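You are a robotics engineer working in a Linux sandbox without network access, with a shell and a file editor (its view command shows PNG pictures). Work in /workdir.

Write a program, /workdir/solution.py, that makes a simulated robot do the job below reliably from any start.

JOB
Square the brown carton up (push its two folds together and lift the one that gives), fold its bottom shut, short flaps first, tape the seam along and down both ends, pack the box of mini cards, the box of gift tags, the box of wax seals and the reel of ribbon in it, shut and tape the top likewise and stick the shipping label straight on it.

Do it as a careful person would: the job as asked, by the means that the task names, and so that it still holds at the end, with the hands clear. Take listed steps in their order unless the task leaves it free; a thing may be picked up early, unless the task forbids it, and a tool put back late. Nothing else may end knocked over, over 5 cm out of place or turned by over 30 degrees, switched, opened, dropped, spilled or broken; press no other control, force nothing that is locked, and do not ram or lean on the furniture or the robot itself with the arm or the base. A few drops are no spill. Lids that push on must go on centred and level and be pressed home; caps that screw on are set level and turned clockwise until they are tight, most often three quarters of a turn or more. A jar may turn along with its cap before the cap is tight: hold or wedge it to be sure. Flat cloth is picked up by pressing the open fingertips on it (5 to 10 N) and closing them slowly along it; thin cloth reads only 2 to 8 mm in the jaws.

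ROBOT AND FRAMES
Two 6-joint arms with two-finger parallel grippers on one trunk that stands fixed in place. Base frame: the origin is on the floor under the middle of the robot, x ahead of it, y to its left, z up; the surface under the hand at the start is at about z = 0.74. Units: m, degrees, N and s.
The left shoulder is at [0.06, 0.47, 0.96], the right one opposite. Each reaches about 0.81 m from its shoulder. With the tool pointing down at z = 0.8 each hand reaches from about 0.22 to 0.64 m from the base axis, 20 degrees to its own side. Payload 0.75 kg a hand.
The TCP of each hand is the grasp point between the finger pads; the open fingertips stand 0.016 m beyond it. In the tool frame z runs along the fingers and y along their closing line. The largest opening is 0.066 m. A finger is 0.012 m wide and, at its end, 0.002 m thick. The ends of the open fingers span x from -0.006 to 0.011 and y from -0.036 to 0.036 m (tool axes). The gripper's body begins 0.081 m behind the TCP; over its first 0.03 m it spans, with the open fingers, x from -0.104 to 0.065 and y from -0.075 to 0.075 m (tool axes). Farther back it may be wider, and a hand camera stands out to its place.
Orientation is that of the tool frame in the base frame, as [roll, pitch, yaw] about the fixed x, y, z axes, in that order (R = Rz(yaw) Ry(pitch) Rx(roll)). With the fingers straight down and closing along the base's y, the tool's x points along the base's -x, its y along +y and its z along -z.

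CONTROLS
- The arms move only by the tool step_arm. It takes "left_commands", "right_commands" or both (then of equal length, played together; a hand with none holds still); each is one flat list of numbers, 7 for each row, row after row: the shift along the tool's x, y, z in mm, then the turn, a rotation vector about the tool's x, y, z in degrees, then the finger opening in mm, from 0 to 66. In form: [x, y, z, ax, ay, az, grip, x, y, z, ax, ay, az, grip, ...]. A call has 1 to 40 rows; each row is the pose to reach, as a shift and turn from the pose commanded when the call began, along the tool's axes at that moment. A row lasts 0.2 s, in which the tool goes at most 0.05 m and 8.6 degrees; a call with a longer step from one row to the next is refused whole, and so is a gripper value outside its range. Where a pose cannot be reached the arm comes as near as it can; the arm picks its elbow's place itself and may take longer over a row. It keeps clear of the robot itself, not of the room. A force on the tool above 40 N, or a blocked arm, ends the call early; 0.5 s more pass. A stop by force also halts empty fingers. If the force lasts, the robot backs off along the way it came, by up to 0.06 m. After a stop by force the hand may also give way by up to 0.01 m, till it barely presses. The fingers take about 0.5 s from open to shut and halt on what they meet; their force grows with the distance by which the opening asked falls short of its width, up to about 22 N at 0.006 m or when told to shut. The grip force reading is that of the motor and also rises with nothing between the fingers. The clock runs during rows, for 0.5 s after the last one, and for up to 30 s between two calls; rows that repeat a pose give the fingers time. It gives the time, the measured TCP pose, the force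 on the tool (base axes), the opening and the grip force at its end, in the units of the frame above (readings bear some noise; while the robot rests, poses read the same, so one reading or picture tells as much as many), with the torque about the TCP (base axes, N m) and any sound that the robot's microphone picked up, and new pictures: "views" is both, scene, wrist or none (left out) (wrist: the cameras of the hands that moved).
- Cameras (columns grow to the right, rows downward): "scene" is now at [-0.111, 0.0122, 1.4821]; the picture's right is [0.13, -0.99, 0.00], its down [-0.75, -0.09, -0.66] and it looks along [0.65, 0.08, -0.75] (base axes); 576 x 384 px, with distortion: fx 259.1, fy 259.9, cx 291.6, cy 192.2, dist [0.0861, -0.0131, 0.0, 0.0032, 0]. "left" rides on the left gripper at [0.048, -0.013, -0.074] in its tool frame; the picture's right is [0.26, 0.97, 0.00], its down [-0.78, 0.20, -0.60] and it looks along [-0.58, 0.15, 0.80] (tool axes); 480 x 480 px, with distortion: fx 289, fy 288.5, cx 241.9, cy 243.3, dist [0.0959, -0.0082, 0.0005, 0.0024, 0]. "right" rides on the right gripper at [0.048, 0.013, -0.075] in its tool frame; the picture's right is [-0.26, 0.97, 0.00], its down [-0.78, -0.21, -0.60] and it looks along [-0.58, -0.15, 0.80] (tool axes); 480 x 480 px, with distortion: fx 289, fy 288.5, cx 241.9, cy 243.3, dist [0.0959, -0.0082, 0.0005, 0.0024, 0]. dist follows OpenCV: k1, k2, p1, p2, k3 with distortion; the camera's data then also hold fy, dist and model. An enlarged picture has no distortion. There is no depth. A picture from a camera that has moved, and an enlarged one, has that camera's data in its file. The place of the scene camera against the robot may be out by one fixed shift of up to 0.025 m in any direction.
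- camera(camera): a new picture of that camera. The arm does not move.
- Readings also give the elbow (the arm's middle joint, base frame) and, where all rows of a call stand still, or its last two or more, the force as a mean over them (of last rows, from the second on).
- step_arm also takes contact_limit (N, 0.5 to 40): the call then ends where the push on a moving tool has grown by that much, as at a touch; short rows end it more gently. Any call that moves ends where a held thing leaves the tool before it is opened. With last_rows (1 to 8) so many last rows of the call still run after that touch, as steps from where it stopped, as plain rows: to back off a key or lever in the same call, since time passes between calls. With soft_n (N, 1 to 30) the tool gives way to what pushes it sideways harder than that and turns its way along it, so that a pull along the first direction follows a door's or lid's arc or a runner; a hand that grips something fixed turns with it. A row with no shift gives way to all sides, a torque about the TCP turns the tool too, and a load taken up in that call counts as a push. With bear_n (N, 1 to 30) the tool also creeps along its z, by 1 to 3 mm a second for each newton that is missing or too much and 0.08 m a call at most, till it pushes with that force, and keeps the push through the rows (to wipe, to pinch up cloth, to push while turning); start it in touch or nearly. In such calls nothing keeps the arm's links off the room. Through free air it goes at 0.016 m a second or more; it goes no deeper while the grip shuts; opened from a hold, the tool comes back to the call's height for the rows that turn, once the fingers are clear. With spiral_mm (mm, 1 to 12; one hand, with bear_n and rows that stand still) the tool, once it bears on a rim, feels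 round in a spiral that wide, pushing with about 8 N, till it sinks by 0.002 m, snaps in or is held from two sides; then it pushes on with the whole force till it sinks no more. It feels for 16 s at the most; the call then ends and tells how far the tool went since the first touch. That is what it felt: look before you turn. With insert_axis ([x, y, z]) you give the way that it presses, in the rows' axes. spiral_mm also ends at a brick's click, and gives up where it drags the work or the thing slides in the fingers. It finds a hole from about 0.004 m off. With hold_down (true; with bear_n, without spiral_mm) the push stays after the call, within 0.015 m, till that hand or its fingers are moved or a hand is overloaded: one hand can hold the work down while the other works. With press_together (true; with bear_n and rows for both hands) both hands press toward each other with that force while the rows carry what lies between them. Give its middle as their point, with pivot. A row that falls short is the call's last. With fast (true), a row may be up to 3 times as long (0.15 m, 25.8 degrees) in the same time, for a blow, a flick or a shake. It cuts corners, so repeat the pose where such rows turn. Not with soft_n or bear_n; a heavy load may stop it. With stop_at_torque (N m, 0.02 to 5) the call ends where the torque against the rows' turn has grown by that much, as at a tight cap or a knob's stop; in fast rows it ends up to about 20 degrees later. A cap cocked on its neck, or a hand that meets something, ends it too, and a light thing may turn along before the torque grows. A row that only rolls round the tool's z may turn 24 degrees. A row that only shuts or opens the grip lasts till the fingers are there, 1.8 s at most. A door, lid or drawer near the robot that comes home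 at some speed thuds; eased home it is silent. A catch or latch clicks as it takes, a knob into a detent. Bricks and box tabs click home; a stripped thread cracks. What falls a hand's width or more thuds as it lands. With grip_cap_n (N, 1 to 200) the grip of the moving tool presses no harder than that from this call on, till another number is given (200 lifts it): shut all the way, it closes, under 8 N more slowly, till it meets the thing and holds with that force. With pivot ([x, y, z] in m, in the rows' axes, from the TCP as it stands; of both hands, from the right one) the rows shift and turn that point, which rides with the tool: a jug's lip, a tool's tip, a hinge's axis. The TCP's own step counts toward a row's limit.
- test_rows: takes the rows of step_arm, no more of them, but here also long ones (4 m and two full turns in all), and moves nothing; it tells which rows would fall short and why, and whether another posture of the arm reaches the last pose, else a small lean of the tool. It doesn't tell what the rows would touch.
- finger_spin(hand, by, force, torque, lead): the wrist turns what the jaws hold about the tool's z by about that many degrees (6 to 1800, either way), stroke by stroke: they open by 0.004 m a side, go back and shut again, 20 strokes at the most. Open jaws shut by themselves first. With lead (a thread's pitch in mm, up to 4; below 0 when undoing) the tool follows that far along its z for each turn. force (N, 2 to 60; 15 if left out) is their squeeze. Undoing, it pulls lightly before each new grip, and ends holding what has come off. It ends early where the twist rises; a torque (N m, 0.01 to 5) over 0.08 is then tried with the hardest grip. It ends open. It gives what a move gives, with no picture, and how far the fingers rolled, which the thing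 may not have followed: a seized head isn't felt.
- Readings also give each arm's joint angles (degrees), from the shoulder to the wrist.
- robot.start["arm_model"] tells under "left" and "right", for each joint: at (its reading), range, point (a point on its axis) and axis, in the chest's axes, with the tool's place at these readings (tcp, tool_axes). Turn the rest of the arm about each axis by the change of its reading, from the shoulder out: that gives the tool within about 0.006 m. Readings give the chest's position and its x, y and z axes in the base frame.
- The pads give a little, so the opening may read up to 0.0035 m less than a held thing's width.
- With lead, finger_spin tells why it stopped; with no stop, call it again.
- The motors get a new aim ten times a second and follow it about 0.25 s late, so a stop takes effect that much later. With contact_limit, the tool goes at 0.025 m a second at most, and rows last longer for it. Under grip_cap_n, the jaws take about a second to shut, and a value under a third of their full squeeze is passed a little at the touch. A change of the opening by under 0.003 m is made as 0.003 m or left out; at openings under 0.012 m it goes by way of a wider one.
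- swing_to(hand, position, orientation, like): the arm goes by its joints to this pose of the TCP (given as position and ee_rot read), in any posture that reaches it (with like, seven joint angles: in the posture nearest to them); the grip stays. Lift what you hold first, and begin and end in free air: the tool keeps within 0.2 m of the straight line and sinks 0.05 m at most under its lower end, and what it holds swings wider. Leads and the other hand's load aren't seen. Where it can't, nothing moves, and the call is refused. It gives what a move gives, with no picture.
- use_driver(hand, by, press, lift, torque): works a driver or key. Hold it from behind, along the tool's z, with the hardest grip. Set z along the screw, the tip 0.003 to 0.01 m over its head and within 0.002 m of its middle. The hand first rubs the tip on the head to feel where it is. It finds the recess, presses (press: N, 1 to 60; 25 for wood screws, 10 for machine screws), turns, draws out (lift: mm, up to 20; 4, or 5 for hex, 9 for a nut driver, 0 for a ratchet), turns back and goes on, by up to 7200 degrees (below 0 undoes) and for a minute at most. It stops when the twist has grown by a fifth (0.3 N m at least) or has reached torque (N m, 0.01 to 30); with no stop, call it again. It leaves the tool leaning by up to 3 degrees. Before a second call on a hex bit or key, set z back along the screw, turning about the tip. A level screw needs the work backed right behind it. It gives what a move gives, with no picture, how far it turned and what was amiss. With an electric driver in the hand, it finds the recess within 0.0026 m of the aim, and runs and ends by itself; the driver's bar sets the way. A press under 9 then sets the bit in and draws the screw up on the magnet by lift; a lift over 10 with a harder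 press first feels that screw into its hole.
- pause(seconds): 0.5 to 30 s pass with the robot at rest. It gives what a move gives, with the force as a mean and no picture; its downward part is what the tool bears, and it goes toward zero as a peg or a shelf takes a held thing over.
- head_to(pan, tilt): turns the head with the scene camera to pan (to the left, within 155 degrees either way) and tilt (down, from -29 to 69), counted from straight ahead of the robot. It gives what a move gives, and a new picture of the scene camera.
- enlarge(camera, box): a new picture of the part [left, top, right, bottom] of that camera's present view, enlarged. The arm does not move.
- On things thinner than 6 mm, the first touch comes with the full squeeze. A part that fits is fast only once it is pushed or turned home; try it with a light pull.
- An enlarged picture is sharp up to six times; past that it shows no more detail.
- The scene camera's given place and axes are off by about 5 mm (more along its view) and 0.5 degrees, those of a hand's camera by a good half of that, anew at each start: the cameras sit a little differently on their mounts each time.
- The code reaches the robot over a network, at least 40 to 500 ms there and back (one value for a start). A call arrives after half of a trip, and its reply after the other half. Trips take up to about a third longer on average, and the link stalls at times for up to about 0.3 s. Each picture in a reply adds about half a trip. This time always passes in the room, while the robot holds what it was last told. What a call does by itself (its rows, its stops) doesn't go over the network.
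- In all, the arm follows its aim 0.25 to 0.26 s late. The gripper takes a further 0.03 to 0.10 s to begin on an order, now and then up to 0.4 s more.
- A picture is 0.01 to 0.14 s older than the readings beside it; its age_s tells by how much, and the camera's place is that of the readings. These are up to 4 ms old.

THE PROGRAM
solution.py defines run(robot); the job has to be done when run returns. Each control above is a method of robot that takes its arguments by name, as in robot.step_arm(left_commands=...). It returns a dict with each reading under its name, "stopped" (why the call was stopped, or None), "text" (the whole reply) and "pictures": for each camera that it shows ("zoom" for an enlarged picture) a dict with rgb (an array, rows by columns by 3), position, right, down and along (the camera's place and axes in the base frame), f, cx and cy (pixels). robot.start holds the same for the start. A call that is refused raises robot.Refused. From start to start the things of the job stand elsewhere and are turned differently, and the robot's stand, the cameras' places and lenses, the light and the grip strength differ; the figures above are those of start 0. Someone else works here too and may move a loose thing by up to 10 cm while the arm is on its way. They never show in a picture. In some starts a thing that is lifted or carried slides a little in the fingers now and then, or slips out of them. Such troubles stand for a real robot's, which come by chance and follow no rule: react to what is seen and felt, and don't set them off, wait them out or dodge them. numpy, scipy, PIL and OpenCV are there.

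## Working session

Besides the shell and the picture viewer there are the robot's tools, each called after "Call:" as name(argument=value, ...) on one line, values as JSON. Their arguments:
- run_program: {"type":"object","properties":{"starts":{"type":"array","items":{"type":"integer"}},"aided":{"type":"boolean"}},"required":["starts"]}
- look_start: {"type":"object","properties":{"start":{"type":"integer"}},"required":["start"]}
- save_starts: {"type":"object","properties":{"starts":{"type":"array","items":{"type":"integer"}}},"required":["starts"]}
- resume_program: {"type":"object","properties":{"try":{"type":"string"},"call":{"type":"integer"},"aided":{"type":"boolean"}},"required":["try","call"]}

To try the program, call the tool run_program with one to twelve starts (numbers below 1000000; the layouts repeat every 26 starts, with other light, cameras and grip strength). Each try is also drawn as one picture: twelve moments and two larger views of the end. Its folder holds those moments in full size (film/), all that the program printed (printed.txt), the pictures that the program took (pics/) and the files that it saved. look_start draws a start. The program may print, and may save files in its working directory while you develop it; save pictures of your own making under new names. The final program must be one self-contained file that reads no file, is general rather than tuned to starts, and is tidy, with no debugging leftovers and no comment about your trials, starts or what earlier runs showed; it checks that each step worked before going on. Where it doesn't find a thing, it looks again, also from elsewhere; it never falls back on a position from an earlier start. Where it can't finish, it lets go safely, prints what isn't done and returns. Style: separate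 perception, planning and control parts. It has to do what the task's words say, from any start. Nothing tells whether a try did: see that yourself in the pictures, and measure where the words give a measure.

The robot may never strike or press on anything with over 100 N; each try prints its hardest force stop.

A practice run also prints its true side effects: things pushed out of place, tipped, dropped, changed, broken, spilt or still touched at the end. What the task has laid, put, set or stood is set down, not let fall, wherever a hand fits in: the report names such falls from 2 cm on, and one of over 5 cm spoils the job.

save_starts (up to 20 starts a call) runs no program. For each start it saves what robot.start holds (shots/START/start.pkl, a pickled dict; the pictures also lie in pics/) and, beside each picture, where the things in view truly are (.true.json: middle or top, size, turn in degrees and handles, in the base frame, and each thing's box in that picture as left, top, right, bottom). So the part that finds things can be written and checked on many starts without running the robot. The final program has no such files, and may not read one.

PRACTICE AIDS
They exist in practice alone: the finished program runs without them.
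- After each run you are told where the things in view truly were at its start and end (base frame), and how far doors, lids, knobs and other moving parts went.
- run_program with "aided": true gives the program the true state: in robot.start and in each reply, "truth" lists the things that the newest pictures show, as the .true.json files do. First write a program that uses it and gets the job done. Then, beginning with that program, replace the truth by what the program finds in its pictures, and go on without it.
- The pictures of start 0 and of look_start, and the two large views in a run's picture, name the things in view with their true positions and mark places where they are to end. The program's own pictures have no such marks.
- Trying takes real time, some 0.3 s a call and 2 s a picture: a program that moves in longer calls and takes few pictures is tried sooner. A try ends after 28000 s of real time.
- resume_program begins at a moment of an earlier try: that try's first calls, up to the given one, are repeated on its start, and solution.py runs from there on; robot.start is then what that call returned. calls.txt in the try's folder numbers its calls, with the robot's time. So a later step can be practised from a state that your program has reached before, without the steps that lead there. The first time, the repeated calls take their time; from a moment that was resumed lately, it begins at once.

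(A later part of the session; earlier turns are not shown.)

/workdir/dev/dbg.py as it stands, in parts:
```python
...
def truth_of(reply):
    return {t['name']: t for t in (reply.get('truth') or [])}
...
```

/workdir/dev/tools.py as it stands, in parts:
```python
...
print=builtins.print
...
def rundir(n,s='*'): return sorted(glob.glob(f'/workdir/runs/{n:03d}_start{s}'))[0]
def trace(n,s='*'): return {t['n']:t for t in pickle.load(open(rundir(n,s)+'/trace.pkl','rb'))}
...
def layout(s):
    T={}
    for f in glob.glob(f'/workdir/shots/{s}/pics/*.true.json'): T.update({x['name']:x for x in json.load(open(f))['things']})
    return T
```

Call:
run_program(starts=[56,57,58,59,60,61,62,63,64,65], aided=true)

```text
start 56: the program ran to its end; ended at 833 s after 466 calls; force stops 0; side effects: none; picture: runs/096_start56/film.png
truly, at the start (base frame, m): brown carton middle [0.36, -0.062, 0.741], turned -78.0 degrees; box of mini cards middle [0.35, 0.122, 0.757], turned -110.0 degrees; brown carton inside top [0.317, -0.072, 0.813], turned -78.0 degrees; box of gift tags middle [0.534, 0.011, 0.754], turned -109.0 degrees; box of wax seals middle [0.411, 0.257, 0.755], turned -23.0 degrees; reel of ribbon middle [0.468, 0.152, 0.754], turned 36.0 degrees; shipping label middle [0.605, -0.26, 0.815], turned -87.0 degrees; brown carton back bottom flap middle [0.307, -0.217, 0.75], turned to 0.0 degrees (shut 90.0, open 0.0); brown carton back wall middle [0.39, -0.199, 0.75], turned to 178.0 degrees (shut 90.0, open 0.0); brown carton front bottom flap middle [0.277, -0.081, 0.741], turned to 0.0 degrees (shut 90.0, open 0.0); brown carton left bottom flap middle [0.273, -0.051, 0.747], turned to 0.0 degrees (shut 90.0, open 0.0); brown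 carton left wall middle [0.354, -0.033, 0.747], turned to 2.0 degrees (shut 90.0, open 0.0); brown carton back top flap middle [0.474, -0.181, 0.75], turned to 0.0 degrees (shut 90.0, open 0.0); brown carton left top flap middle [0.434, -0.015, 0.747], turned to 0.0 degrees (shut 90.0, open 0.0); brown carton front top flap middle [0.443, -0.044, 0.741], turned to 0.0 degrees (shut 90.0, open 0.0); pack of tissue paper middle [0.535, 0.4, 0.748], turned 2.0 degrees
truly, at the end (base frame, m): brown carton middle [0.404, 0.046, 0.791], turned -49.0 degrees; box of mini cards middle [0.373, 0.374, 0.757], turned -91.0 degrees; brown carton inside top [0.349, -0.001, 0.747], turned -49.0 degrees; box of gift tags middle [0.581, 0.187, 0.754], turned -110.0 degrees; box of wax seals middle [0.283, 0.418, 0.755], turned -91.0 degrees; reel of ribbon middle [0.468, 0.152, 0.754], turned 36.0 degrees; shipping label middle [0.605, -0.26, 0.815], turned -87.0 degrees; brown carton left top flap middle [0.276, 0.084, 0.871], turned to -22.0 degrees (shut 90.0, open 0.0); brown carton back top flap middle [0.277, -0.07, 0.862], turned to -53.8 degrees (shut 90.0, open 0.0); blue tape gun middle [0.51, -0.473, 0.769], turned 3.0 degrees; brown carton right top flap middle [0.427, -0.09, 0.871], turned to -22.4 degrees (shut 90.0, open 0.0); pack of tissue paper middle [0.535, 0.4, 0.748], turned 2.0 degrees
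truly, parts that move: brown carton back bottom flap turns from 90 (shut) to 0 (open) degrees: 0 at the start, -9.7 to 90.4 on the way, 90 at the end; brown carton back wall turns from 90 (shut) to 0 (open) degrees: 178 at the start, 45 to 178 on the way, 92.5 at the end; brown carton front bottom flap turns from 90 (shut) to 0 (open) degrees: 0 at the start, 0 to 90.4 on the way, 90.1 at the end; brown carton left bottom flap turns from 90 (shut) to 0 (open) degrees: 0 at the start, 0 to 159.5 on the way, 89.8 at the end; brown carton left wall turns from 90 (shut) to 0 (open) degrees: 2 at the start, 2 to 135 on the way, 87.5 at the end; brown carton back top flap turns from 90 (shut) to 0 (open) degrees: 0 at the start, -106.7 to 3.6 on the way, -53.8 at the end; brown carton left top flap turns from 90 (shut) to 0 (open) degrees: 0 at the start, -63.5 to 0.1 on the way, -22 at the end; brown carton front top flap turns from 90 (shut) to 0 (open) degrees: 0 at the start, -105.1 to 3.7 on the way, -53 at the end

start 57: the program ran to its end; ended at 1309 s after 644 calls; force stops 0; side effects: none; picture: runs/096_start57/film.png
truly, at the start (base frame, m): brown carton middle [0.365, -0.058, 0.741], turned -94.0 degrees; box of mini cards middle [0.387, 0.144, 0.757], turned -2.0 degrees; brown carton inside top [0.32, -0.055, 0.813], turned -94.0 degrees; box of gift tags middle [0.351, 0.258, 0.754], turned 112.0 degrees; box of wax seals middle [0.589, 0.007, 0.755], turned -1.0 degrees; reel of ribbon middle [0.567, 0.216, 0.754], turned 12.0 degrees; shipping label middle [0.636, -0.347, 0.815], turned -68.0 degrees; brown carton back wall middle [0.356, -0.197, 0.75], turned to 178.0 degrees (shut 90.0, open 0.0); brown carton back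 bottom flap middle [0.271, -0.192, 0.75], turned to 0.0 degrees (shut 90.0, open 0.0); brown carton left wall middle [0.367, -0.028, 0.747], turned to 2.0 degrees (shut 90.0, open 0.0); pack of tissue paper middle [0.485, 0.4, 0.748], turned 2.0 degrees; brown carton left bottom flap middle [0.285, -0.023, 0.747], turned to 0.0 degrees (shut 90.0, open 0.0); brown carton left top flap middle [0.449, -0.033, 0.747], turned to 0.0 degrees (shut 90.0, open 0.0); brown carton front bottom flap middle [0.28, -0.052, 0.741], turned to 0.0 degrees (shut 90.0, open 0.0); brown carton back top flap middle [0.441, -0.203, 0.75], turned to 0.0 degrees (shut 90.0, open 0.0); brown carton front top flap middle [0.45, -0.063, 0.741], turned to 0.0 degrees (shut 90.0, open 0.0)
truly, at the end (base frame, m): brown carton middle [0.424, 0.002, 0.791], turned -47.0 degrees; reel of ribbon middle [0.355, -0.08, 0.791], turned -91.0 degrees; shipping label middle [0.346, -0.073, 0.843], turned 45.0 degrees; blue tape gun middle [0.404, -0.411, 0.769], turned 4.0 degrees; pack of tissue paper middle [0.485, 0.4, 0.748], turned 2.0 degrees; brown carton back top flap middle [0.349, -0.076, 0.841], turned to 90.1 degrees (shut 90.0, open 0.0); brown carton right top flap middle [0.417, -0.099, 0.837], turned to 91.8 degrees (shut 90.0, open 0.0); brown carton back wall middle [0.323, -0.1, 0.791], turned to 92.7 degrees (shut 90.0, open 0.0)
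truly, parts that move: brown carton back wall turns from 90 (shut) to 0 (open) degrees: 178 at the start, 45 to 178 on the way, 92.7 at the end; brown carton back bottom flap turns from 90 (shut) to 0 (open) degrees: 0 at the start, -8.7 to 90.4 on the way, 90 at the end; brown carton left wall turns from 90 (shut) to 0 (open) degrees: 2 at the start, 2 to 135 on the way, 87.3 at the end; brown carton left bottom flap turns from 90 (shut) to 0 (open) degrees: 0 at the start, 0 to 162.4 on the way, 89.7 at the end; brown carton left top flap turns from 90 (shut) to 0 (open) degrees: 0 at the start, -64.3 to 158.8 on the way, 91.2 at the end; brown carton front bottom flap turns from 90 (shut) to 0 (open) degrees: 0 at the start, 0 to 90.5 on the way, 90 at the end; brown carton back top flap turns from 90 (shut) to 0 (open) degrees: 0 at the start, -107.8 to 90.4 on the way, 90.1 at the end; brown carton front top flap turns from 90 (shut) to 0 (open) degrees: 0 at the start, -104.1 to 90.4 on the way, 90.3 at the end

start 58: the program ran to its end; ended at 1531 s after 761 calls; force stops 0; side effects: none; picture: runs/096_start58/film.png
truly, at the start (base frame, m): brown carton middle [0.377, -0.032, 0.741], turned 100.0 degrees; box of mini cards middle [0.584, 0.299, 0.757], turned -97.0 degrees; brown carton inside top [0.421, -0.024, 0.813], turned 100.0 degrees; box of gift tags middle [0.339, 0.308, 0.754], turned 127.0 degrees; box of wax seals middle [0.468, 0.273, 0.755], turned -109.0 degrees; reel of ribbon middle [0.545, 0.146, 0.754], turned 1.0 degrees; shipping label middle [0.499, -0.265, 0.815], turned -79.0 degrees; brown carton left top flap middle [0.301, -0.076, 0.747], turned to 0.0 degrees (shut 90.0, open 0.0); brown carton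 left wall middle [0.382, -0.062, 0.747], turned to 2.0 degrees (shut 90.0, open 0.0); brown carton front top flap middle [0.293, -0.047, 0.741], turned to 0.0 degrees (shut 90.0, open 0.0); brown carton left bottom flap middle [0.463, -0.047, 0.747], turned to 0.0 degrees (shut 90.0, open 0.0); brown carton front bottom flap middle [0.461, -0.017, 0.741], turned to 0.0 degrees (shut 90.0, open 0.0); label feeder middle [0.531, -0.258, 0.777], turned -79.0 degrees; brown carton right wall middle [0.347, 0.135, 0.744], turned to 2.0 degrees (shut 90.0, open 0.0); brown carton right bottom flap middle [0.428, 0.15, 0.744], turned to -0.0 degrees (shut 90.0, open 0.0); brown carton back top flap middle [0.268, 0.091, 0.75], turned to 0.0 degrees (shut 90.0, open 0.0)
truly, at the end (base frame, m): brown carton middle [0.428, -0.005, 0.791], turned -45.0 degrees; reel of ribbon middle [0.356, -0.081, 0.791], turned -16.0 degrees; shipping label middle [0.353, -0.085, 0.843], turned 47.0 degrees; blue tape gun middle [0.459, -0.419, 0.769], turned 5.0 degrees; pack of tissue paper middle [0.485, 0.45, 0.748], turned 2.0 degrees; label feeder middle [0.5, -0.267, 0.777], turned -79.0 degrees; brown carton back top flap middle [0.353, -0.082, 0.841], turned to 90.4 degrees (shut 90.0, open 0.0); pack of backing boards middle [0.45, -0.595, 0.749], turned -2.0 degrees; brown carton back wall middle [0.328, -0.107, 0.791], turned to 91.1 degrees (shut 90.0, open 0.0); brown carton right top flap middle [0.424, -0.103, 0.836], turned to 93.0 degrees (shut 90.0, open 0.0)
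truly, parts that move: brown carton left top flap turns from 90 (shut) to 0 (open) degrees: 0 at the start, -67.9 to 160.6 on the way, 94.9 at the end; brown carton left wall turns from 90 (shut) to 0 (open) degrees: 2 at the start, 2 to 135 on the way, 88.9 at the end; brown carton front top flap turns from 90 (shut) to 0 (open) degrees: 0 at the start, -108.4 to 90.7 on the way, 90.6 at the end; brown carton left bottom flap turns from 90 (shut) to 0 (open) degrees: 0 at the start, 0 to 161.3 on the way, 89.9 at the end; brown carton front bottom flap turns from 90 (shut) to 0 (open) degrees: 0 at the start, 0 to 90.7 on the way, 90.1 at the end; brown carton right wall turns from 90 (shut) to 0 (open) degrees: 2 at the start, 2 to 135 on the way, 88.9 at the end; brown carton right bottom flap turns from 90 (shut) to 0 (open) degrees: -0 at the start, -0.1 to 159.6 on the way, 89.7 at the end; brown carton back top flap turns from 90 (shut) to 0 (open) degrees: 0 at the start, -109.4 to 90.9 on the way, 90.4 at the end

start 59: the program ran to its end; ended at 660 s after 348 calls; force stops 0; side effects: none; picture: runs/096_start59/film.png
truly, at the start (base frame, m): brown carton middle [0.356, 0.004, 0.741], turned -72.0 degrees; box of mini cards middle [0.376, 0.352, 0.757], turned -80.0 degrees; brown carton inside top [0.314, -0.01, 0.813], turned -72.0 degrees; box of gift tags middle [0.461, 0.293, 0.754], turned -86.0 degrees; box of wax seals middle [0.586, 0.317, 0.755], turned 143.0 degrees; reel of ribbon middle [0.383, 0.209, 0.754], turned 164.0 degrees; shipping label middle [0.673, -0.206, 0.815], turned -83.0 degrees; brown carton left wall middle [0.346, 0.033, 0.747], turned to 2.0 degrees (shut 90.0, open 0.0); brown carton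 left bottom flap middle [0.269, 0.007, 0.747], turned to 0.0 degrees (shut 90.0, open 0.0); brown carton front bottom flap middle [0.275, -0.023, 0.741], turned to 0.0 degrees (shut 90.0, open 0.0); brown carton back wall middle [0.4, -0.128, 0.75], turned to 178.0 degrees (shut 90.0, open 0.0); brown carton back bottom flap middle [0.319, -0.155, 0.75], turned to 0.0 degrees (shut 90.0, open 0.0); brown carton left top flap middle [0.424, 0.059, 0.747], turned to 0.0 degrees (shut 90.0, open 0.0); brown carton front top flap middle [0.437, 0.031, 0.741], turned to 0.0 degrees (shut 90.0, open 0.0); brown carton back top flap middle [0.481, -0.101, 0.75], turned to 0.0 degrees (shut 90.0, open 0.0); blue tape gun middle [0.414, -0.318, 0.769], turned 2.0 degrees
truly, at the end (base frame, m): brown carton middle [0.302, -0.086, 0.86], turned -47.0 degrees; box of mini cards middle [0.376, 0.352, 0.757], turned -80.0 degrees; brown carton inside top [0.354, -0.038, 0.905], turned -47.0 degrees; box of gift tags middle [0.271, 0.418, 0.754], turned -90.0 degrees; box of wax seals middle [0.586, 0.317, 0.755], turned 143.0 degrees; reel of ribbon middle [0.269, 0.313, 0.754], turned 74.0 degrees; shipping label middle [0.673, -0.206, 0.815], turned -83.0 degrees; blue tape gun middle [0.407, -0.32, 0.769], turned 1.0 degrees; brown carton front bottom flap middle [0.328, -0.062, 0.91], turned to 90.3 degrees (shut 90.0, open 0.0); brown carton right bottom flap middle [0.401, -0.087, 0.905], turned to 92.6 degrees (shut 90.0, open 0.0); pack of backing boards middle [0.45, -0.545, 0.749], turned -2.0 degrees; brown carton right wall middle [0.425, -0.114, 0.86], turned to 88.3 degrees (shut 90.0, open 0.0); pack of tissue paper middle [0.485, 0.5, 0.748], turned 2.0 degrees
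truly, parts that move: brown carton left wall turns from 90 (shut) to 0 (open) degrees: 2 at the start, 2 to 135 on the way, 88.3 at the end; brown carton left bottom flap turns from 90 (shut) to 0 (open) degrees: 0 at the start, 0 to 159.8 on the way, 91.2 at the end; brown carton front bottom flap turns from 90 (shut) to 0 (open) degrees: 0 at the start, 0 to 90.6 on the way, 90.3 at the end; brown carton back wall turns from 90 (shut) to 0 (open) degrees: 178 at the start, 45 to 178 on the way, 91.7 at the end; brown carton back bottom flap turns from 90 (shut) to 0 (open) degrees: 0 at the start, -8.8 to 90.5 on the way, 90.4 at the end; brown carton left top flap turns from 90 (shut) to 0 (open) degrees: 0 at the start, 0 to 0 on the way, 0 at the end; brown carton front top flap turns from 90 (shut) to 0 (open) degrees: 0 at the start, 0 to 2.8 on the way, 0.6 at the end; brown carton back top flap turns from 90 (shut) to 0 (open) degrees: 0 at the start, -1.3 to 0.6 on the way, 0.6 at the end

start 60: the program ran to its end; ended at 1074 s after 624 calls; force stops 1, the hardest at 40 N; side effects: order label is still touched; picture: runs/096_start60/film.png
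truly, at the start (base frame, m): brown carton middle [0.44, -0.05, 0.741], turned -90.0 degrees; box of mini cards middle [0.468, 0.119, 0.757], turned -113.0 degrees; brown carton inside top [0.395, -0.05, 0.813], turned -90.0 degrees; box of gift tags middle [0.343, 0.236, 0.754], turned -122.0 degrees; box of wax seals middle [0.499, 0.228, 0.755], turned -17.0 degrees; reel of ribbon middle [0.606, 0.195, 0.754], turned 108.0 degrees; shipping label middle [0.648, -0.32, 0.815], turned -90.0 degrees; brown carton front bottom flap middle [0.355, -0.05, 0.741], turned to 0.0 degrees (shut 90.0, open 0.0); brown carton back bottom flap middle [0.355, -0.19, 0.75], turned to 0.0 degrees (shut 90.0, open 0.0); brown carton left bottom flap middle [0.358, -0.02, 0.747], turned to 0.0 degrees (shut 90.0, open 0.0); brown carton back wall middle [0.44, -0.19, 0.75], turned to 178.0 degrees (shut 90.0, open 0.0); brown carton left wall middle [0.44, -0.02, 0.747], turned to 2.0 degrees (shut 90.0, open 0.0); brown carton left top flap middle [0.522, -0.02, 0.747], turned to 0.0 degrees (shut 90.0, open 0.0); brown carton front top flap middle [0.525, -0.05, 0.741], turned to 0.0 degrees (shut 90.0, open 0.0); brown carton back top flap middle [0.525, -0.19, 0.75], turned to 0.0 degrees (shut 90.0, open 0.0)
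truly, at the end (base frame, m): reel of ribbon middle [0.346, -0.073, 0.791], turned 6.0 degrees; shipping label middle [0.621, -0.32, 1.034], turned -90.0 degrees; label feeder middle [0.681, -0.32, 0.777], turned -90.0 degrees; blue tape gun middle [0.468, -0.475, 0.769], turned 12.0 degrees; brown carton back top flap middle [0.341, -0.073, 0.841], turned to 90.1 degrees (shut 90.0, open 0.0); brown carton front top flap middle [0.39, -0.019, 0.841], turned to 90.4 degrees (shut 90.0, open 0.0); pack of padded bags middle [0.8, -0.57, 0.767], turned -94.0 degrees; brown carton back wall middle [0.315, -0.097, 0.791], turned to 92.5 degrees (shut 90.0, open 0.0)
truly, parts that move: brown carton front bottom flap turns from 90 (shut) to 0 (open) degrees: 0 at the start, 0 to 90.4 on the way, 90 at the end; brown carton back bottom flap turns from 90 (shut) to 0 (open) degrees: 0 at the start, -9.5 to 90.4 on the way, 90 at the end; brown carton left bottom flap turns from 90 (shut) to 0 (open) degrees: 0 at the start, 0 to 160.8 on the way, 89.7 at the end; brown carton back wall turns from 90 (shut) to 0 (open) degrees: 178 at the start, 45 to 178 on the way, 92.5 at the end; brown carton left wall turns from 90 (shut) to 0 (open) degrees: 2 at the start, 2 to 135 on the way, 87.5 at the end; brown carton left top flap turns from 90 (shut) to 0 (open) degrees: 0 at the start, -62.5 to 155.6 on the way, 90.5 at the end; brown carton front top flap turns from 90 (shut) to 0 (open) degrees: 0 at the start, -104.6 to 90.4 on the way, 90.4 at the end; brown carton back top flap turns from 90 (shut) to 0 (open) degrees: 0 at the start, -109.8 to 90.4 on the way, 90.1 at the end

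start 61: the program ran to its end; ended at 738 s after 430 calls; force stops 0; side effects: none; picture: runs/096_start61/film.png
truly, at the start (base frame, m): brown carton middle [0.472, 0.007, 0.741], turned -80.0 degrees; box of mini cards middle [0.378, 0.234, 0.757], turned -88.0 degrees; brown carton inside top [0.428, 0.0, 0.813], turned -80.0 degrees; box of gift tags middle [0.469, 0.346, 0.754], turned -128.0 degrees; box of wax seals middle [0.37, 0.419, 0.755], turned 40.0 degrees; reel of ribbon middle [0.664, 0.202, 0.754], turned 37.0 degrees; shipping label middle [0.69, -0.204, 0.815], turned -83.0 degrees; brown carton front bottom flap middle [0.388, -0.007, 0.741], turned to 0.0 degrees (shut 90.0, open 0.0); brown carton left bottom flap middle [0.386, 0.023, 0.747], turned to 0.0 degrees (shut 90.0, open 0.0); brown carton back bottom flap middle [0.412, -0.145, 0.75], turned to 0.0 degrees (shut 90.0, open 0.0); brown carton left wall middle [0.466, 0.037, 0.747], turned to 2.0 degrees (shut 90.0, open 0.0); brown carton back wall middle [0.496, -0.13, 0.75], turned to 178.0 degrees (shut 90.0, open 0.0); brown carton left top flap middle [0.547, 0.051, 0.747], turned to 0.0 degrees (shut 90.0, open 0.0); brown carton front top flap middle [0.556, 0.022, 0.741], turned to 0.0 degrees (shut 90.0, open 0.0); brown carton back top flap middle [0.58, -0.115, 0.75], turned to 0.0 degrees (shut 90.0, open 0.0); blue tape gun middle [0.491, -0.357, 0.769], turned 5.0 degrees
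truly, at the end (base frame, m): brown carton middle [0.318, -0.078, 0.86], turned -48.0 degrees; box of mini cards middle [0.507, 0.259, 0.757], turned 30.0 degrees; box of gift tags middle [0.469, 0.346, 0.754], turned -128.0 degrees; box of wax seals middle [0.37, 0.419, 0.755], turned 40.0 degrees; reel of ribbon middle [0.664, 0.202, 0.754], turned 37.0 degrees; shipping label middle [0.69, -0.204, 0.815], turned -83.0 degrees; brown carton front bottom flap middle [0.339, -0.059, 0.932], turned to 53.3 degrees (shut 90.0, open 0.0); brown carton right bottom flap middle [0.418, -0.08, 0.906], turned to 91.3 degrees (shut 90.0, open 0.0); blue tape gun middle [0.489, -0.364, 0.769], turned 7.0 degrees; brown carton right wall middle [0.441, -0.107, 0.86], turned to 87.8 degrees (shut 90.0, open 0.0); brown carton left wall middle [0.305, 0.044, 0.86], turned to 87.8 degrees (shut 90.0, open 0.0)
truly, parts that move: brown carton front bottom flap turns from 90 (shut) to 0 (open) degrees: 0 at the start, 0 to 90.5 on the way, 53.3 at the end; brown carton left bottom flap turns from 90 (shut) to 0 (open) degrees: 0 at the start, 0 to 159.4 on the way, 88.7 at the end; brown carton back bottom flap turns from 90 (shut) to 0 (open) degrees: 0 at the start, -9.4 to 90.3 on the way, 53.3 at the end; brown carton left wall turns from 90 (shut) to 0 (open) degrees: 2 at the start, 2 to 135 on the way, 87.8 at the end; brown carton back wall turns from 90 (shut) to 0 (open) degrees: 178 at the start, 45 to 178 on the way, 92.2 at the end; brown carton left top flap turns from 90 (shut) to 0 (open) degrees: 0 at the start, 0 to 0 on the way, -0 at the end; brown carton front top flap turns from 90 (shut) to 0 (open) degrees: 0 at the start, 0 to 3.1 on the way, 0.3 at the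 end; brown carton back top flap turns from 90 (shut) to 0 (open) degrees: 0 at the start, -1.4 to 1.6 on the way, 1.5 at the end

start 62: the program ran to its end; ended at 1158 s after 665 calls; force stops 0; side effects: none; picture: runs/096_start62/film.png
truly, at the start (base frame, m): brown carton middle [0.486, 0.057, 0.741], turned -105.0 degrees; box of mini cards middle [0.465, 0.256, 0.757], turned 178.0 degrees; brown carton inside top [0.443, 0.069, 0.813], turned -105.0 degrees; box of gift tags middle [0.465, 0.365, 0.754], turned -52.0 degrees; box of wax seals middle [0.593, 0.338, 0.755], turned 84.0 degrees; reel of ribbon middle [0.587, 0.23, 0.754], turned 47.0 degrees; shipping label middle [0.673, -0.165, 0.815], turned -84.0 degrees; brown carton left bottom flap middle [0.415, 0.108, 0.747], turned to 0.0 degrees (shut 90.0, open 0.0); brown carton front bottom flap middle [0.404, 0.08, 0.741], turned to 0.0 degrees (shut 90.0, open 0.0); brown carton back bottom flap middle [0.367, -0.055, 0.75], turned to 0.0 degrees (shut 90.0, open 0.0); brown carton left wall middle [0.494, 0.086, 0.747], turned to 2.0 degrees (shut 90.0, open 0.0); brown carton back wall middle [0.45, -0.078, 0.75], turned to 178.0 degrees (shut 90.0, open 0.0); brown carton left top flap middle [0.573, 0.065, 0.747], turned to 0.0 degrees (shut 90.0, open 0.0); brown carton front top flap middle [0.569, 0.035, 0.741], turned to 0.0 degrees (shut 90.0, open 0.0); brown carton back top flap middle [0.532, -0.1, 0.75], turned to 0.0 degrees (shut 90.0, open 0.0); pack of tissue paper middle [0.585, 0.55, 0.748], turned 2.0 degrees
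truly, at the end (base frame, m): brown carton middle [0.419, 0.001, 0.791], turned -47.0 degrees; reel of ribbon middle [0.345, -0.076, 0.791], turned -58.0 degrees; shipping label middle [0.336, -0.072, 0.843], turned 44.0 degrees; brown carton back top flap middle [0.341, -0.074, 0.841], turned to 90.2 degrees (shut 90.0, open 0.0); brown carton right top flap middle [0.412, -0.097, 0.837], turned to 91.9 degrees (shut 90.0, open 0.0); brown carton back wall middle [0.315, -0.098, 0.791], turned to 90.9 degrees (shut 90.0, open 0.0)
truly, parts that move: brown carton left bottom flap turns from 90 (shut) to 0 (open) degrees: 0 at the start, 0 to 159 on the way, 89.7 at the end; brown carton front bottom flap turns from 90 (shut) to 0 (open) degrees: 0 at the start, 0 to 90.8 on the way, 90 at the end; brown carton back bottom flap turns from 90 (shut) to 0 (open) degrees: 0 at the start, -7.7 to 90.8 on the way, 90 at the end; brown carton left wall turns from 90 (shut) to 0 (open) degrees: 2 at the start, 2 to 135 on the way, 89.1 at the end; brown carton back wall turns from 90 (shut) to 0 (open) degrees: 178 at the start, 45 to 178 on the way, 90.9 at the end; brown carton left top flap turns from 90 (shut) to 0 (open) degrees: 0 at the start, -67 to 157.2 on the way, 92.6 at the end; brown carton front top flap turns from 90 (shut) to 0 (open) degrees: 0 at the start, -108.6 to 90.6 on the way, 90.5 at the end; brown carton back top flap turns from 90 (shut) to 0 (open) degrees: 0 at the start, -97.2 to 90.5 on the way, 90.2 at the end

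start 63: the program ran to its end; ended at 1270 s after 679 calls; force stops 0; side effects: none; picture: runs/096_start63/film.png
truly, at the start (base frame, m): brown carton middle [0.414, -0.075, 0.741], turned -128.0 degrees; box of mini cards middle [0.316, 0.148, 0.757], turned -89.0 degrees; brown carton inside top [0.379, -0.048, 0.813], turned -128.0 degrees; box of gift tags middle [0.535, 0.126, 0.754], turned 100.0 degrees; box of wax seals middle [0.568, 0.275, 0.755], turned 147.0 degrees; reel of ribbon middle [0.428, 0.195, 0.754], turned -24.0 degrees; shipping label middle [0.653, -0.311, 0.815], turned -96.0 degrees; brown carton back wall middle [0.329, -0.186, 0.75], turned to 178.0 degrees (shut 90.0, open 0.0); brown carton back bottom flap middle [0.261, -0.134, 0.75], turned to 0.0 degrees (shut 90.0, open 0.0); brown carton left bottom flap middle [0.368, -0.001, 0.747], turned to 0.0 degrees (shut 90.0, open 0.0); brown carton back top flap middle [0.396, -0.238, 0.75], turned to 0.0 degrees (shut 90.0, open 0.0); pack of tissue paper middle [0.485, 0.4, 0.748], turned 2.0 degrees; brown carton front bottom flap middle [0.347, -0.023, 0.741], turned to 0.0 degrees (shut 90.0, open 0.0); brown carton left wall middle [0.433, -0.052, 0.747], turned to 2.0 degrees (shut 90.0, open 0.0); brown carton front top flap middle [0.482, -0.128, 0.741], turned to 0.0 degrees (shut 90.0, open 0.0); brown carton left top flap middle [0.498, -0.102, 0.747], turned to 0.0 degrees (shut 90.0, open 0.0)
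truly, at the end (base frame, m): brown carton middle [0.409, 0.017, 0.791], turned -48.0 degrees; reel of ribbon middle [0.332, -0.06, 0.791], turned 109.0 degrees; shipping label middle [0.332, -0.059, 0.843], turned 44.0 degrees; blue tape gun middle [0.403, -0.462, 0.769], turned -2.0 degrees; pack of tissue paper middle [0.485, 0.4, 0.748], turned 2.0 degrees
truly, parts that move: brown carton back wall turns from 90 (shut) to 0 (open) degrees: 178 at the start, 45 to 178 on the way, 92.2 at the end; brown carton back bottom flap turns from 90 (shut) to 0 (open) degrees: 0 at the start, -7.9 to 90.4 on the way, 90 at the end; brown carton left bottom flap turns from 90 (shut) to 0 (open) degrees: 0 at the start, 0 to 159.8 on the way, 89.7 at the end; brown carton back top flap turns from 90 (shut) to 0 (open) degrees: 0 at the start, -109.6 to 90.4 on the way, 90 at the end; brown carton front bottom flap turns from 90 (shut) to 0 (open) degrees: 0 at the start, 0 to 90.5 on the way, 90 at the end; brown carton left wall turns from 90 (shut) to 0 (open) degrees: 2 at the start, 2 to 135 on the way, 87.8 at the end; brown carton front top flap turns from 90 (shut) to 0 (open) degrees: 0 at the start, -100.4 to 90.3 on the way, 90.3 at the end; brown carton left top flap turns from 90 (shut) to 0 (open) degrees: 0 at the start, -64.9 to 159.1 on the way, 90.1 at the end

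start 64: the program ran to its end; ended at 1233 s after 668 calls; force stops 0; side effects: none; picture: runs/096_start64/film.png
truly, at the start (base frame, m): box of mini cards middle [0.309, 0.301, 0.757], turned -149.0 degrees; brown carton inside top [0.445, 0.022, 0.813], turned -106.0 degrees; box of gift tags middle [0.429, 0.289, 0.754], turned -95.0 degrees; box of wax seals middle [0.471, 0.176, 0.755], turned 6.0 degrees; reel of ribbon middle [0.618, 0.25, 0.754], turned 29.0 degrees; shipping label middle [0.648, -0.27, 0.815], turned -90.0 degrees; brown carton back bottom flap middle [0.368, -0.102, 0.75], turned to 0.0 degrees (shut 90.0, open 0.0); brown carton front bottom flap middle [0.406, 0.033, 0.741], turned to 0.0 degrees (shut 90.0, open 0.0); brown carton back wall middle [0.45, -0.125, 0.75], turned to 178.0 degrees (shut 90.0, open 0.0); brown carton left bottom flap middle [0.417, 0.061, 0.747], turned to 0.0 degrees (shut 90.0, open 0.0); brown carton left wall middle [0.496, 0.039, 0.747], turned to 2.0 degrees (shut 90.0, open 0.0); brown carton back top flap middle [0.532, -0.148, 0.75], turned to 0.0 degrees (shut 90.0, open 0.0); pack of tissue paper middle [0.535, 0.45, 0.748], turned 2.0 degrees; brown carton front top flap middle [0.57, -0.014, 0.741], turned to 0.0 degrees (shut 90.0, open 0.0); brown carton left top flap middle [0.575, 0.016, 0.747], turned to 0.0 degrees (shut 90.0, open 0.0); blue tape gun middle [0.474, -0.416, 0.769], turned 10.0 degrees
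truly, at the end (base frame, m): brown carton middle [0.408, 0.022, 0.791], turned -48.0 degrees; reel of ribbon middle [0.338, -0.057, 0.79], turned -70.0 degrees; shipping label middle [0.33, -0.05, 0.843], turned 43.0 degrees; blue tape gun middle [0.465, -0.421, 0.769], turned 10.0 degrees; pack of tissue paper middle [0.535, 0.45, 0.748], turned 2.0 degrees
truly, parts that move: brown carton back bottom flap turns from 90 (shut) to 0 (open) degrees: 0 at the start, -8.9 to 90.4 on the way, 90 at the end; brown carton front bottom flap turns from 90 (shut) to 0 (open) degrees: 0 at the start, 0 to 90.4 on the way, 90 at the end; brown carton back wall turns from 90 (shut) to 0 (open) degrees: 178 at the start, 45 to 178 on the way, 92.1 at the end; brown carton left bottom flap turns from 90 (shut) to 0 (open) degrees: 0 at the start, 0 to 161.4 on the way, 89.7 at the end; brown carton left wall turns from 90 (shut) to 0 (open) degrees: 2 at the start, 2 to 135 on the way, 87.9 at the end; brown carton back top flap turns from 90 (shut) to 0 (open) degrees: 0 at the start, -110.3 to 90.5 on the way, 90.2 at the end; brown carton front top flap turns from 90 (shut) to 0 (open) degrees: 0 at the start, -109 to 90.4 on the way, 90.3 at the end; brown carton left top flap turns from 90 (shut) to 0 (open) degrees: 0 at the start, -68 to 144.5 on the way, 90 at the end

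start 65: the program ran to its end; ended at 1227 s after 615 calls; force stops 0; side effects: none; picture: runs/096_start65/film.png
truly, at the start (base frame, m): brown carton middle [0.427, -0.025, 0.741], turned -92.0 degrees; box of mini cards middle [0.5, 0.301, 0.757], turned -173.0 degrees; brown carton inside top [0.383, -0.024, 0.813], turned -92.0 degrees; box of gift tags middle [0.425, 0.123, 0.754], turned -11.0 degrees; box of wax seals middle [0.576, 0.217, 0.755], turned 156.0 degrees; reel of ribbon middle [0.421, 0.212, 0.754], turned -16.0 degrees; shipping label middle [0.686, -0.294, 0.815], turned -90.0 degrees; brown carton back bottom flap middle [0.336, -0.162, 0.75], turned to 0.0 degrees (shut 90.0, open 0.0); brown carton front bottom flap middle [0.342, -0.022, 0.741], turned to 0.0 degrees (shut 90.0, open 0.0); brown carton left bottom flap middle [0.347, 0.008, 0.747], turned to 0.0 degrees (shut 90.0, open 0.0); brown carton back wall middle [0.421, -0.165, 0.75], turned to 178.0 degrees (shut 90.0, open 0.0); brown carton left wall middle [0.428, 0.005, 0.747], turned to 2.0 degrees (shut 90.0, open 0.0); brown carton back top flap middle [0.507, -0.169, 0.75], turned to 0.0 degrees (shut 90.0, open 0.0); brown carton front top flap middle [0.513, -0.029, 0.741], turned to 0.0 degrees (shut 90.0, open 0.0); brown carton left top flap middle [0.51, 0.001, 0.747], turned to 0.0 degrees (shut 90.0, open 0.0); blue tape gun middle [0.478, -0.405, 0.769], turned 3.0 degrees
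truly, at the end (base frame, m): brown carton middle [0.415, 0.003, 0.791], turned -48.0 degrees; reel of ribbon middle [0.341, -0.074, 0.791], turned -32.0 degrees; shipping label middle [0.338, -0.067, 0.843], turned 42.0 degrees; blue tape gun middle [0.472, -0.407, 0.769], turned 5.0 degrees; brown carton back top flap middle [0.339, -0.073, 0.841], turned to 90.1 degrees (shut 90.0, open 0.0); brown carton right top flap middle [0.407, -0.097, 0.838], turned to 90.6 degrees (shut 90.0, open 0.0)
truly, parts that move: brown carton back bottom flap turns from 90 (shut) to 0 (open) degrees: 0 at the start, -10.1 to 90.4 on the way, 90 at the end; brown carton front bottom flap turns from 90 (shut) to 0 (open) degrees: 0 at the start, 0 to 90.5 on the way, 90 at the end; brown carton left bottom flap turns from 90 (shut) to 0 (open) degrees: 0 at the start, 0 to 163.1 on the way, 89.7 at the end; brown carton back wall turns from 90 (shut) to 0 (open) degrees: 178 at the start, 45 to 178 on the way, 92.8 at the end; brown carton left wall turns from 90 (shut) to 0 (open) degrees: 2 at the start, 2 to 135 on the way, 87.2 at the end; brown carton back top flap turns from 90 (shut) to 0 (open) degrees: 0 at the start, -104.9 to 90.4 on the way, 90.1 at the end; brown carton front top flap turns from 90 (shut) to 0 (open) degrees: 0 at the start, -108.4 to 90.4 on the way, 90.3 at the end; brown carton left top flap turns from 90 (shut) to 0 (open) degrees: 0 at the start, -66.8 to 162 on the way, 91 at the end
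```

```bash
cd /workdir; for s in 56 57 58 59 60 61 62 63 64 65; do echo "--- $s"; grep -E "TROUBLE|FAILED|^===|^wall| leg |^stuck" runs/096_start$s/log.txt | sed 's/=== \([a-z0-9]*\) from call \([0-9]*\).*/\1@\2/' | cut -c1-130 | tr '\n' ';'; echo; done
```

```text
--- 56
calibrate@0;square@58;short@174;tape@211;#279 leg 58.0;turn@279;pack@402;#418 TROUBLE the reel of ribbon is not to be seen ['<lambda>:1925', 'pack:1911', 'see_goods:1371'];#434 TROUBLE the reel of ribbon is not to be seen ['<lambda>:1925', 'pack:1911', 'see_goods:1371'];#450 TROUBLE the reel of ribbon is not to be seen ['<lambda>:1925', 'pack:1911', 'see_goods:1371'];FAILED Trouble('the reel of ribbon is not to be seen') ['run:1925', 'persist:1392', '<lambda>:1925', 'pack:1911', 'see_goods:1371';wall 1385 s, sim 833.2 calls 466;
--- 57
calibrate@0;square@58;short@187;tape@227;#298 leg 58.0;turn@298;pack@388;short2@479;tape2@517;#607 leg 88.0;label@607;stuck 0.7919451 [-1.8, -37.9, 3.0] 0.9999999999999858;wall 2042 s, sim 1306.4 calls 644;
--- 58
calibrate@0;square@58;short@334;tape@370;#441 leg 56.0;turn@441;pack@515;short2@601;tape2@639;#726 leg 88.0;label@726;stuck 0.788843 [1.9, -39.7, 3.0] 1.0;wall 2560 s, sim 1529.7 calls 761;
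--- 59
calibrate@0;square@58;short@169;tape@207;#276 leg 6.0;#348 leg 6.0;FAILED Flaw('the tape does not run down the far end') ['run:1865'];wall 1171 s, sim 660.3 calls 348;
--- 60
calibrate@0;square@58;short@175;tape@213;#281 leg 56.0;turn@281;pack@355;short2@455;tape2@494;#601 leg 88.0;label@601;#612 TROUBLE an arm was stopped: stopped in row 1 (right hand): the force on the tool passed its limit at 40 N (the readings are f;#618 TROUBLE the robot refused a move (it found no way there; nothing moved) ['stick:1978', 'fetch:1937', 'see_label:1341'];FAILED Refusal('the robot refused a move (it found no way there; nothing moved)') ['run:1990', 'persist:1392', 'stick:1978', 'fetc;wall 1841 s, sim 1068.2 calls 624;
--- 61
calibrate@0;square@58;short@153;tape@191;#233 TROUBLE the tape gun does not sit well in the hand ['seal:1847', 'swing_gun:1771'];#276 TROUBLE the tape gun does not sit well in the hand ['seal:1847', 'swing_gun:1771'];#368 TROUBLE the tape gun does not sit well in the hand ['seal:1847', 'swing_gun:1771'];FAILED Trouble('the tape gun does not sit well in the hand') ['run:1862', 'persist:1392', 'seal:1847', 'swing_gun:1771'];wall 1309 s, sim 737.7 calls 430;
--- 62
calibrate@0;square@58;short@129;tape@166;#238 leg 6.0;#312 leg 58.0;turn@312;pack@387;short2@479;tape2@518;#628 leg 88.0;label@628;stuck 0.85160613 [-5.0, -40.3, 3.0] 1.0;wall 1942 s, sim 1157.0 calls 665;
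--- 63
calibrate@0;square@58;short@155;tape@195;#266 leg 58.0;turn@266;pack@359;short2@472;tape2@509;#626 leg 40.0;label@626;stuck 0.8662262 [0.8, -37.8, 3.0] 0.9999999999999929;wall 2017 s, sim 1268.5 calls 679;
--- 64
calibrate@0;square@58;short@132;tape@170;#244 leg 58.0;turn@244;pack@352;short2@458;tape2@495;#616 leg 88.0;label@616;stuck 0.80233455 [-2.4, -37.0, 3.0] 1.0;wall 2046 s, sim 1231.3 calls 668;
--- 65
calibrate@0;square@58;short@164;tape@199;#269 leg 56.0;turn@269;pack@343;short2@425;tape2@461;#579 leg 88.0;label@579;stuck 0.8612838 [-4.2, -34.3, 3.0] -1.0;wall 1929 s, sim 1224.8 calls 615;
```

```bash
cd /workdir && echo 61; grep -nE " grip 0|^tape gun|TROUBLE" runs/096_start61/log.txt | cut -c1-110 | head -24; echo 60; sed -n '/=== label/,$p' runs/096_start60/log.txt | cut -c1-220; echo; for s in 56 57 58 59 60 62 63 64 65; do echo -n "$s: "; grep -E " grip 0" runs/096_start$s/log.txt | awk '{print $3,$4,$5,$6,$7}' | tr -d '[]' | awk '{printf "%d/%d/%d ",$2,1000*$3,1000*$4}'; echo; done; grep -h -E "^pitch|label r tip" runs/096*/log.txt | cut -c1-150
```

```text
61
4:tape gun 0.92 [0.4852, -0.3586] 6.2
49:tape gun 0.93 [0.4853, -0.3587] 6.2
50:#222 grip 0.32 [13.3769 -0.0897 -0.0044]
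51:#224 grip 0.45 [11.7207 -0.0887 -0.0027]
52:#226 grip 0.5 [12.3679 -0.0917 -0.0036]
53:#233 TROUBLE the tape gun does not sit well in the hand ['seal:1847', 'swing_gun:1771']
57:tape gun 0.93 [0.4793, -0.3662] 9.1
58:#264 grip 0.31 [13.7854 -0.0869 -0.0031]
59:#266 grip 0.44 [11.5959 -0.0903 -0.0015]
60:#268 grip 0.49 [12.4831 -0.0886 -0.002 ]
61:#276 TROUBLE the tape gun does not sit well in the hand ['seal:1847', 'swing_gun:1771']
74:tape gun 0.92 [0.4803, -0.3645] 10.0
75:#356 grip 0.32 [13.4266 -0.089  -0.0039]
76:#358 grip 0.45 [11.6446 -0.0881 -0.0016]
77:#360 grip 0.5 [12.5283 -0.0917 -0.0029]
78:#368 TROUBLE the tape gun does not sit well in the hand ['seal:1847', 'swing_gun:1771']
85:tape gun 0.93 [0.4788, -0.3689] 8.2
86:#416 grip 0.31 [13.4316 -0.0915 -0.004 ]
87:#418 grip 0.46 [12.8943 -0.0901 -0.0023]
88:#420 grip 0.51 [13.1761 -0.0918 -0.0032]
60
=== label from call 601 t=1037.5
#602 standing [0.3661, -0.0407] [-46.5, 87.9, 90.0, 92.0, 89.9, 92.0] 0.76  TRUE
label 0.81 [0.6511, -0.3148] 0.0
tape gun 0.94 [0.4712, -0.4695] 13.1
pitch 22 9.84290043997295
  #612 step_arm stopped=stopped in row 1 (right hand): the force on the tool passed its limit at 40 N (the reading []
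#612 TROUBLE an arm was stopped: stopped in row 1 (right hand): the force on the tool passed its limit at 40 N (the readings are from after the stop) ['stick:1978', 'fetch:1947', 'jaws:1202']
  #614 swing_to REFUSED the robot refused a move (it found no way there; nothing moved)
#615 standing [0.3661, -0.0407] [-46.5, 87.9, 90.0, 92.0, 90.0, 92.0] 0.76  TRUE 0.3665 -0.0456 -47.4 87.5 bt=90.1 ft=90.4 rb=89.7 rt=91.0
  #618 swing_to REFUSED the robot refused a move (it found no way there; nothing moved)
#618 TROUBLE the robot refused a move (it found no way there; nothing moved) ['stick:1978', 'fetch:1937', 'see_label:1341']
  #619 swing_to REFUSED the robot refused a move (it found no way there; nothing moved)
#620 standing [0.3661, -0.0407] [-46.5, 87.9, 90.0, 92.0, 90.0, 92.0] 0.75  TRUE 0.3665 -0.0456 -47.4 87.5 bt=90.1 ft=90.4 rb=89.7 rt=91.0
  #623 swing_to REFUSED the robot refused a move (it found no way there; nothing moved)
FAILED Refusal('the robot refused a move (it found no way there; nothing moved)') ['run:1990', 'persist:1392', 'stick:1978', 'fetch:1937', 'see_label:1341', 'seek:1331', 'see_from_hand:1319', 'swing:1138', 'call:2061', '
  #624 swing_to REFUSED the robot refused a move (it found no way there; nothing moved)
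wall 1841 s, sim 1068.2 calls 624

56: 15/-94/-6 51/-92/-12 51/-91/-12 41/-95/-9 
57: 30/-89/-7 48/-89/-9 48/-91/-7 27/-97/-4 31/-91/-7 41/-91/-8 41/-93/-7 29/-98/-4 
58: 30/-83/-9 44/-82/-11 42/-83/-11 29/-90/-9 29/-85/-10 44/-85/-11 42/-86/-11 29/-91/-9 
59: 30/-92/-9 43/-92/-10 42/-92/-9 31/-96/-6 29/-93/-8 44/-93/-10 43/-94/-8 32/-98/-7 
60: 17/-90/-6 46/-90/-11 46/-90/-10 40/-95/-9 17/-90/-6 43/-89/-10 43/-91/-9 35/-94/-8 
62: 38/-96/-10 44/-96/-11 45/-96/-11 24/-107/-8 34/-97/-7 41/-96/-9 43/-98/-10 27/-103/-8 33/-95/-7 42/-95/-9 43/-96/-9 19/-113/-3 
63: 28/-91/-6 45/-91/-9 44/-92/-9 33/-97/-7 28/-91/-7 42/-90/-8 41/-91/-9 32/-96/-8 
64: 17/-92/-3 44/-91/-7 43/-94/-9 37/-98/-8 17/-93/-2 43/-92/-7 42/-94/-8 35/-99/-8 
65: 20/-87/-8 42/-86/-11 41/-88/-10 36/-93/-8 21/-85/-8 43/-85/-11 42/-87/-9 36/-91/-8 
pitch 38 22.65508868720667
#618 label r tip=[0.6124, -0.3546, 0.8233] err=[5.7, 0.7, 11.3] rerr=[0.3, -1.6, 0.1] w=0.0 gf=29.3 q=[6, 32, 110, 139, 18, -59]
pitch 22 10.181320188111528
#736 label r tip=[0.4723, -0.2765, 0.8151] err=[2.1, -0.5, 3.1] rerr=[0.3, -0.9, 0.1] w=0.0043 gf=32.6 q=[37, 31, 137, 27, -60, 84]
pitch 22 9.84290043997295
pitch 22 10.893634538356096
#640 label r tip=[0.6522, -0.1678, 0.8213] err=[1.5, -0.6, 9.3] rerr=[0.3, -1.0, -0.2] w=0.0003 gf=22.0 q=[35, 50, 85, 56, -33, 52]
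pitch 22 14.197462209632391
#654 label r tip=[0.6252, -0.3087, 0.8194] err=[0.5, -0.2, 7.4] rerr=[-0.0, -1.2, -0.1] w=0.0003 gf=24.4 q=[26, 41, 106, 46, -44, 62]
pitch 22 13.814556019304206
#643 label r tip=[0.6228, -0.2689, 0.8188] err=[4.4, 0.6, 6.8] rerr=[0.2, -1.4, -0.4] w=0.0 gf=33.1 q=[27, 42, 105, 47, -42, 61]
pitch 22 11.465459159798172
#591 label r tip=[0.6611, -0.2901, 0.823] err=[2.6, 1.5, 11.0] rerr=[-0.1, -1.5, -0.1] w=0.0 gf=32.6 q=[26, 45, 97, 35, -35, 65]
```

```bash
cd /workdir && cat > /tmp/a.py <<'EOF'
exec(open('/workdir/dev/tools.py').read())
T=trace(96,60)
for c in range(604,616):
    t=T.get(c)
    if not t: continue
    r=t['reply']; tr=truth_of(r)
    print(c,t['name'],r.get('right_position'),r.get('right_force'),r.get('right_grip_width'),r.get('right_joint angles'),[(k,v['centre'],v.get('size'),v.get('foot_top_z')) for k,v in tr.items() if 'label' in k])
print(T[612]['reply']['text'][-600:])
for s in (57,58,62,63,64,65,60):
    T=trace(96,s); L=[l for l in open(rundir(96,s)+'/log.txt') if l.startswith('label 0')]
    t=layout(s%26).get('shipping label')
    print(s,L[0].strip(),L[1].strip(),t and (t['centre'],t['yaw']+90))
EOF
python3 /tmp/a.py; ls runs/096_start60/film
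```

```text
604 enlarge None None None None [('shipping label', [0.648, -0.32, 0.815], [0.06, 0.1, 0.0], [0.814, 0.816])]
605 head_to [0.2459, -0.4248, 1.0973] [6.3, 3.0, 2.4] 0.0437 [14.3, -30.0, 0.0, 110.9, -0.6, 101.0, 3.5] [('shipping label', [0.648, -0.32, 0.815], [0.06, 0.1, 0.0], [0.814, 0.816])]
606 enlarge None None None None [('shipping label', [0.648, -0.32, 0.815], [0.06, 0.1, 0.0], [0.814, 0.816])]
607 swing_to [0.5152, -0.319, 0.9295] [3.7, -1.1, 5.5] 0.0437 [28.7, 11.7, 0.0, 128.4, 50.7, -33.8, 60.7] [('shipping label', [0.648, -0.32, 0.815], [0.06, 0.1, 0.0], [0.814, 0.816]), ('label feeder', [0.681, -0.32, 0.777], [0.12, 0.118, 0.075], [0.74, 0.815])]
608 step_arm [0.5531, -0.319, 0.8219] [-9.9, -4.1, 7.7] 0.0237 [25.7, 33.8, 0.0, 120.6, 34.7, -43.1, 78.0] [('shipping label', [0.648, -0.32, 0.815], [0.06, 0.1, 0.0], [0.814, 0.816]), ('label feeder', [0.681, -0.32, 0.777], [0.12, 0.118, 0.075], [0.74, 0.815])]
609 step_arm [0.5559, -0.3192, 0.8259] [-7.5, -2.9, 4.3] 0.0237 [25.7, 34.0, 0.0, 120.4, 34.5, -44.3, 78.7] [('shipping label', [0.648, -0.32, 0.815], [0.06, 0.1, 0.0], [0.814, 0.816]), ('label feeder', [0.681, -0.32, 0.777], [0.12, 0.118, 0.075], [0.74, 0.815])]
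610 step_arm [0.5572, -0.3188, 0.8283] [-2.0, 0.4, -8.3] 0.0237 [25.6, 33.8, 0.0, 120.3, 34.2, -44.4, 78.7] [('shipping label', [0.648, -0.32, 0.815], [0.06, 0.1, 0.0], [0.814, 0.816]), ('label feeder', [0.681, -0.32, 0.777], [0.12, 0.118, 0.075], [0.74, 0.815])]
611 step_arm [0.6068, -0.3199, 0.813] [-13.2, -4.0, 6.1] 0.0237 [22.4, 40.6, 0.0, 109.1, 32.8, -40.1, 76.9] [('shipping label', [0.648, -0.32, 0.815], [0.06, 0.1, 0.0], [0.814, 0.816]), ('label feeder', [0.681, -0.32, 0.777], [0.12, 0.118, 0.075], [0.74, 0.815])]
612 step_arm [0.6093, -0.3191, 0.82] [-2.6, -0.7, 1.3] 0.0 [22.4, 40.2, 0.0, 108.9, 32.1, -40.7, 77.1] [('shipping label', [0.65, -0.32, 0.821], [0.06, 0.1, 0.0], [0.815, 0.827]), ('label feeder', [0.681, -0.32, 0.777], [0.12, 0.118, 0.075], [0.74, 0.815])]
613 step_arm [0.5847, -0.3177, 1.0459] [-1.2, 1.5, -7.3] 0.0 [23.8, 8.0, 0.0, 109.2, 73.6, -22.2, 30.3] [('shipping label', [0.62, -0.32, 1.028], [0.06, 0.1, 0.0], [1.007, 1.05]), ('label feeder', [0.681, -0.32, 0.777], [0.12, 0.118, 0.075], [0.74, 0.815])]
615 enlarge None None None None [('shipping label', [0.62, -0.32, 1.027], [0.06, 0.1, 0.0], [1.005, 1.05]), ('label feeder', [0.681, -0.32, 0.777], [0.12, 0.118, 0.075], [0.74, 0.815])]
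, 9.05]
right_ft_torque: [0.04, -0.02, 0.25]
right_grip_width: 0.0
right_gripper_force: 33.0
right_joint angles: [22.4, 40.2, 0.0, 108.9, 32.1, -40.7, 77.1]
right_elbow: [0.2811, -0.3789, 1.151]
right joints allow a turn about the tool's z of: [90.0, -250.0]
chest position: [0.0, 0.0001, 0.9601]
chest axes: [[1.0, 0.0, 0.0003], [0.0, 1.0, -0.0001], [-0.0003, 0.0001, 1.0]]
head pan, tilt: [0.0, 48.0]
stops so far: 1, the hardest at 40 N
stopped in row 1 (right hand): the force on the tool passed its limit at 40 N (the readings are from after the stop); the commanded pose is now the measured one
57 label 0.77 [0.6345, -0.3441] 22.0 label 0.77 [0.6345, -0.3441] 22.0 ([0.636, -0.347, 0.815], 22.0)
58 label 0.65 [0.4984, -0.2709] 10.0 label 0.65 [0.4998, -0.2708] 10.0 ([0.499, -0.265, 0.815], 11.0)
62 label 0.8 [0.6805, -0.1641] 6.0 label 0.8 [0.6805, -0.1641] 6.0 ([0.673, -0.165, 0.815], 6.0)
63 label 0.8 [0.6545, -0.3116] -6.0 label 0.8 [0.6545, -0.3116] -6.0 ([0.653, -0.311, 0.815], -5.0)
64 label 0.77 [0.6491, -0.2695] 0.0 label 0.78 [0.6484, -0.2695] 0.0 ([0.648, -0.27, 0.815], 0.0)
65 label 0.87 [0.6885, -0.2916] 0.0 label 0.88 [0.6885, -0.2916] 0.0 ([0.686, -0.294, 0.815], 0.0)
60 label 0.81 [0.6519, -0.3148] 0.0 label 0.81 [0.6511, -0.3148] 0.0 ([0.648, -0.32, 0.815], 0.0)
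00_0s.png
01_51s.png
02_93s.png
03_148s.png
04_219s.png
05_316s.png
06_489s.png
07_610s.png
08_729s.png
09_888s.png
10_1039s.png
11_1074s.png
```

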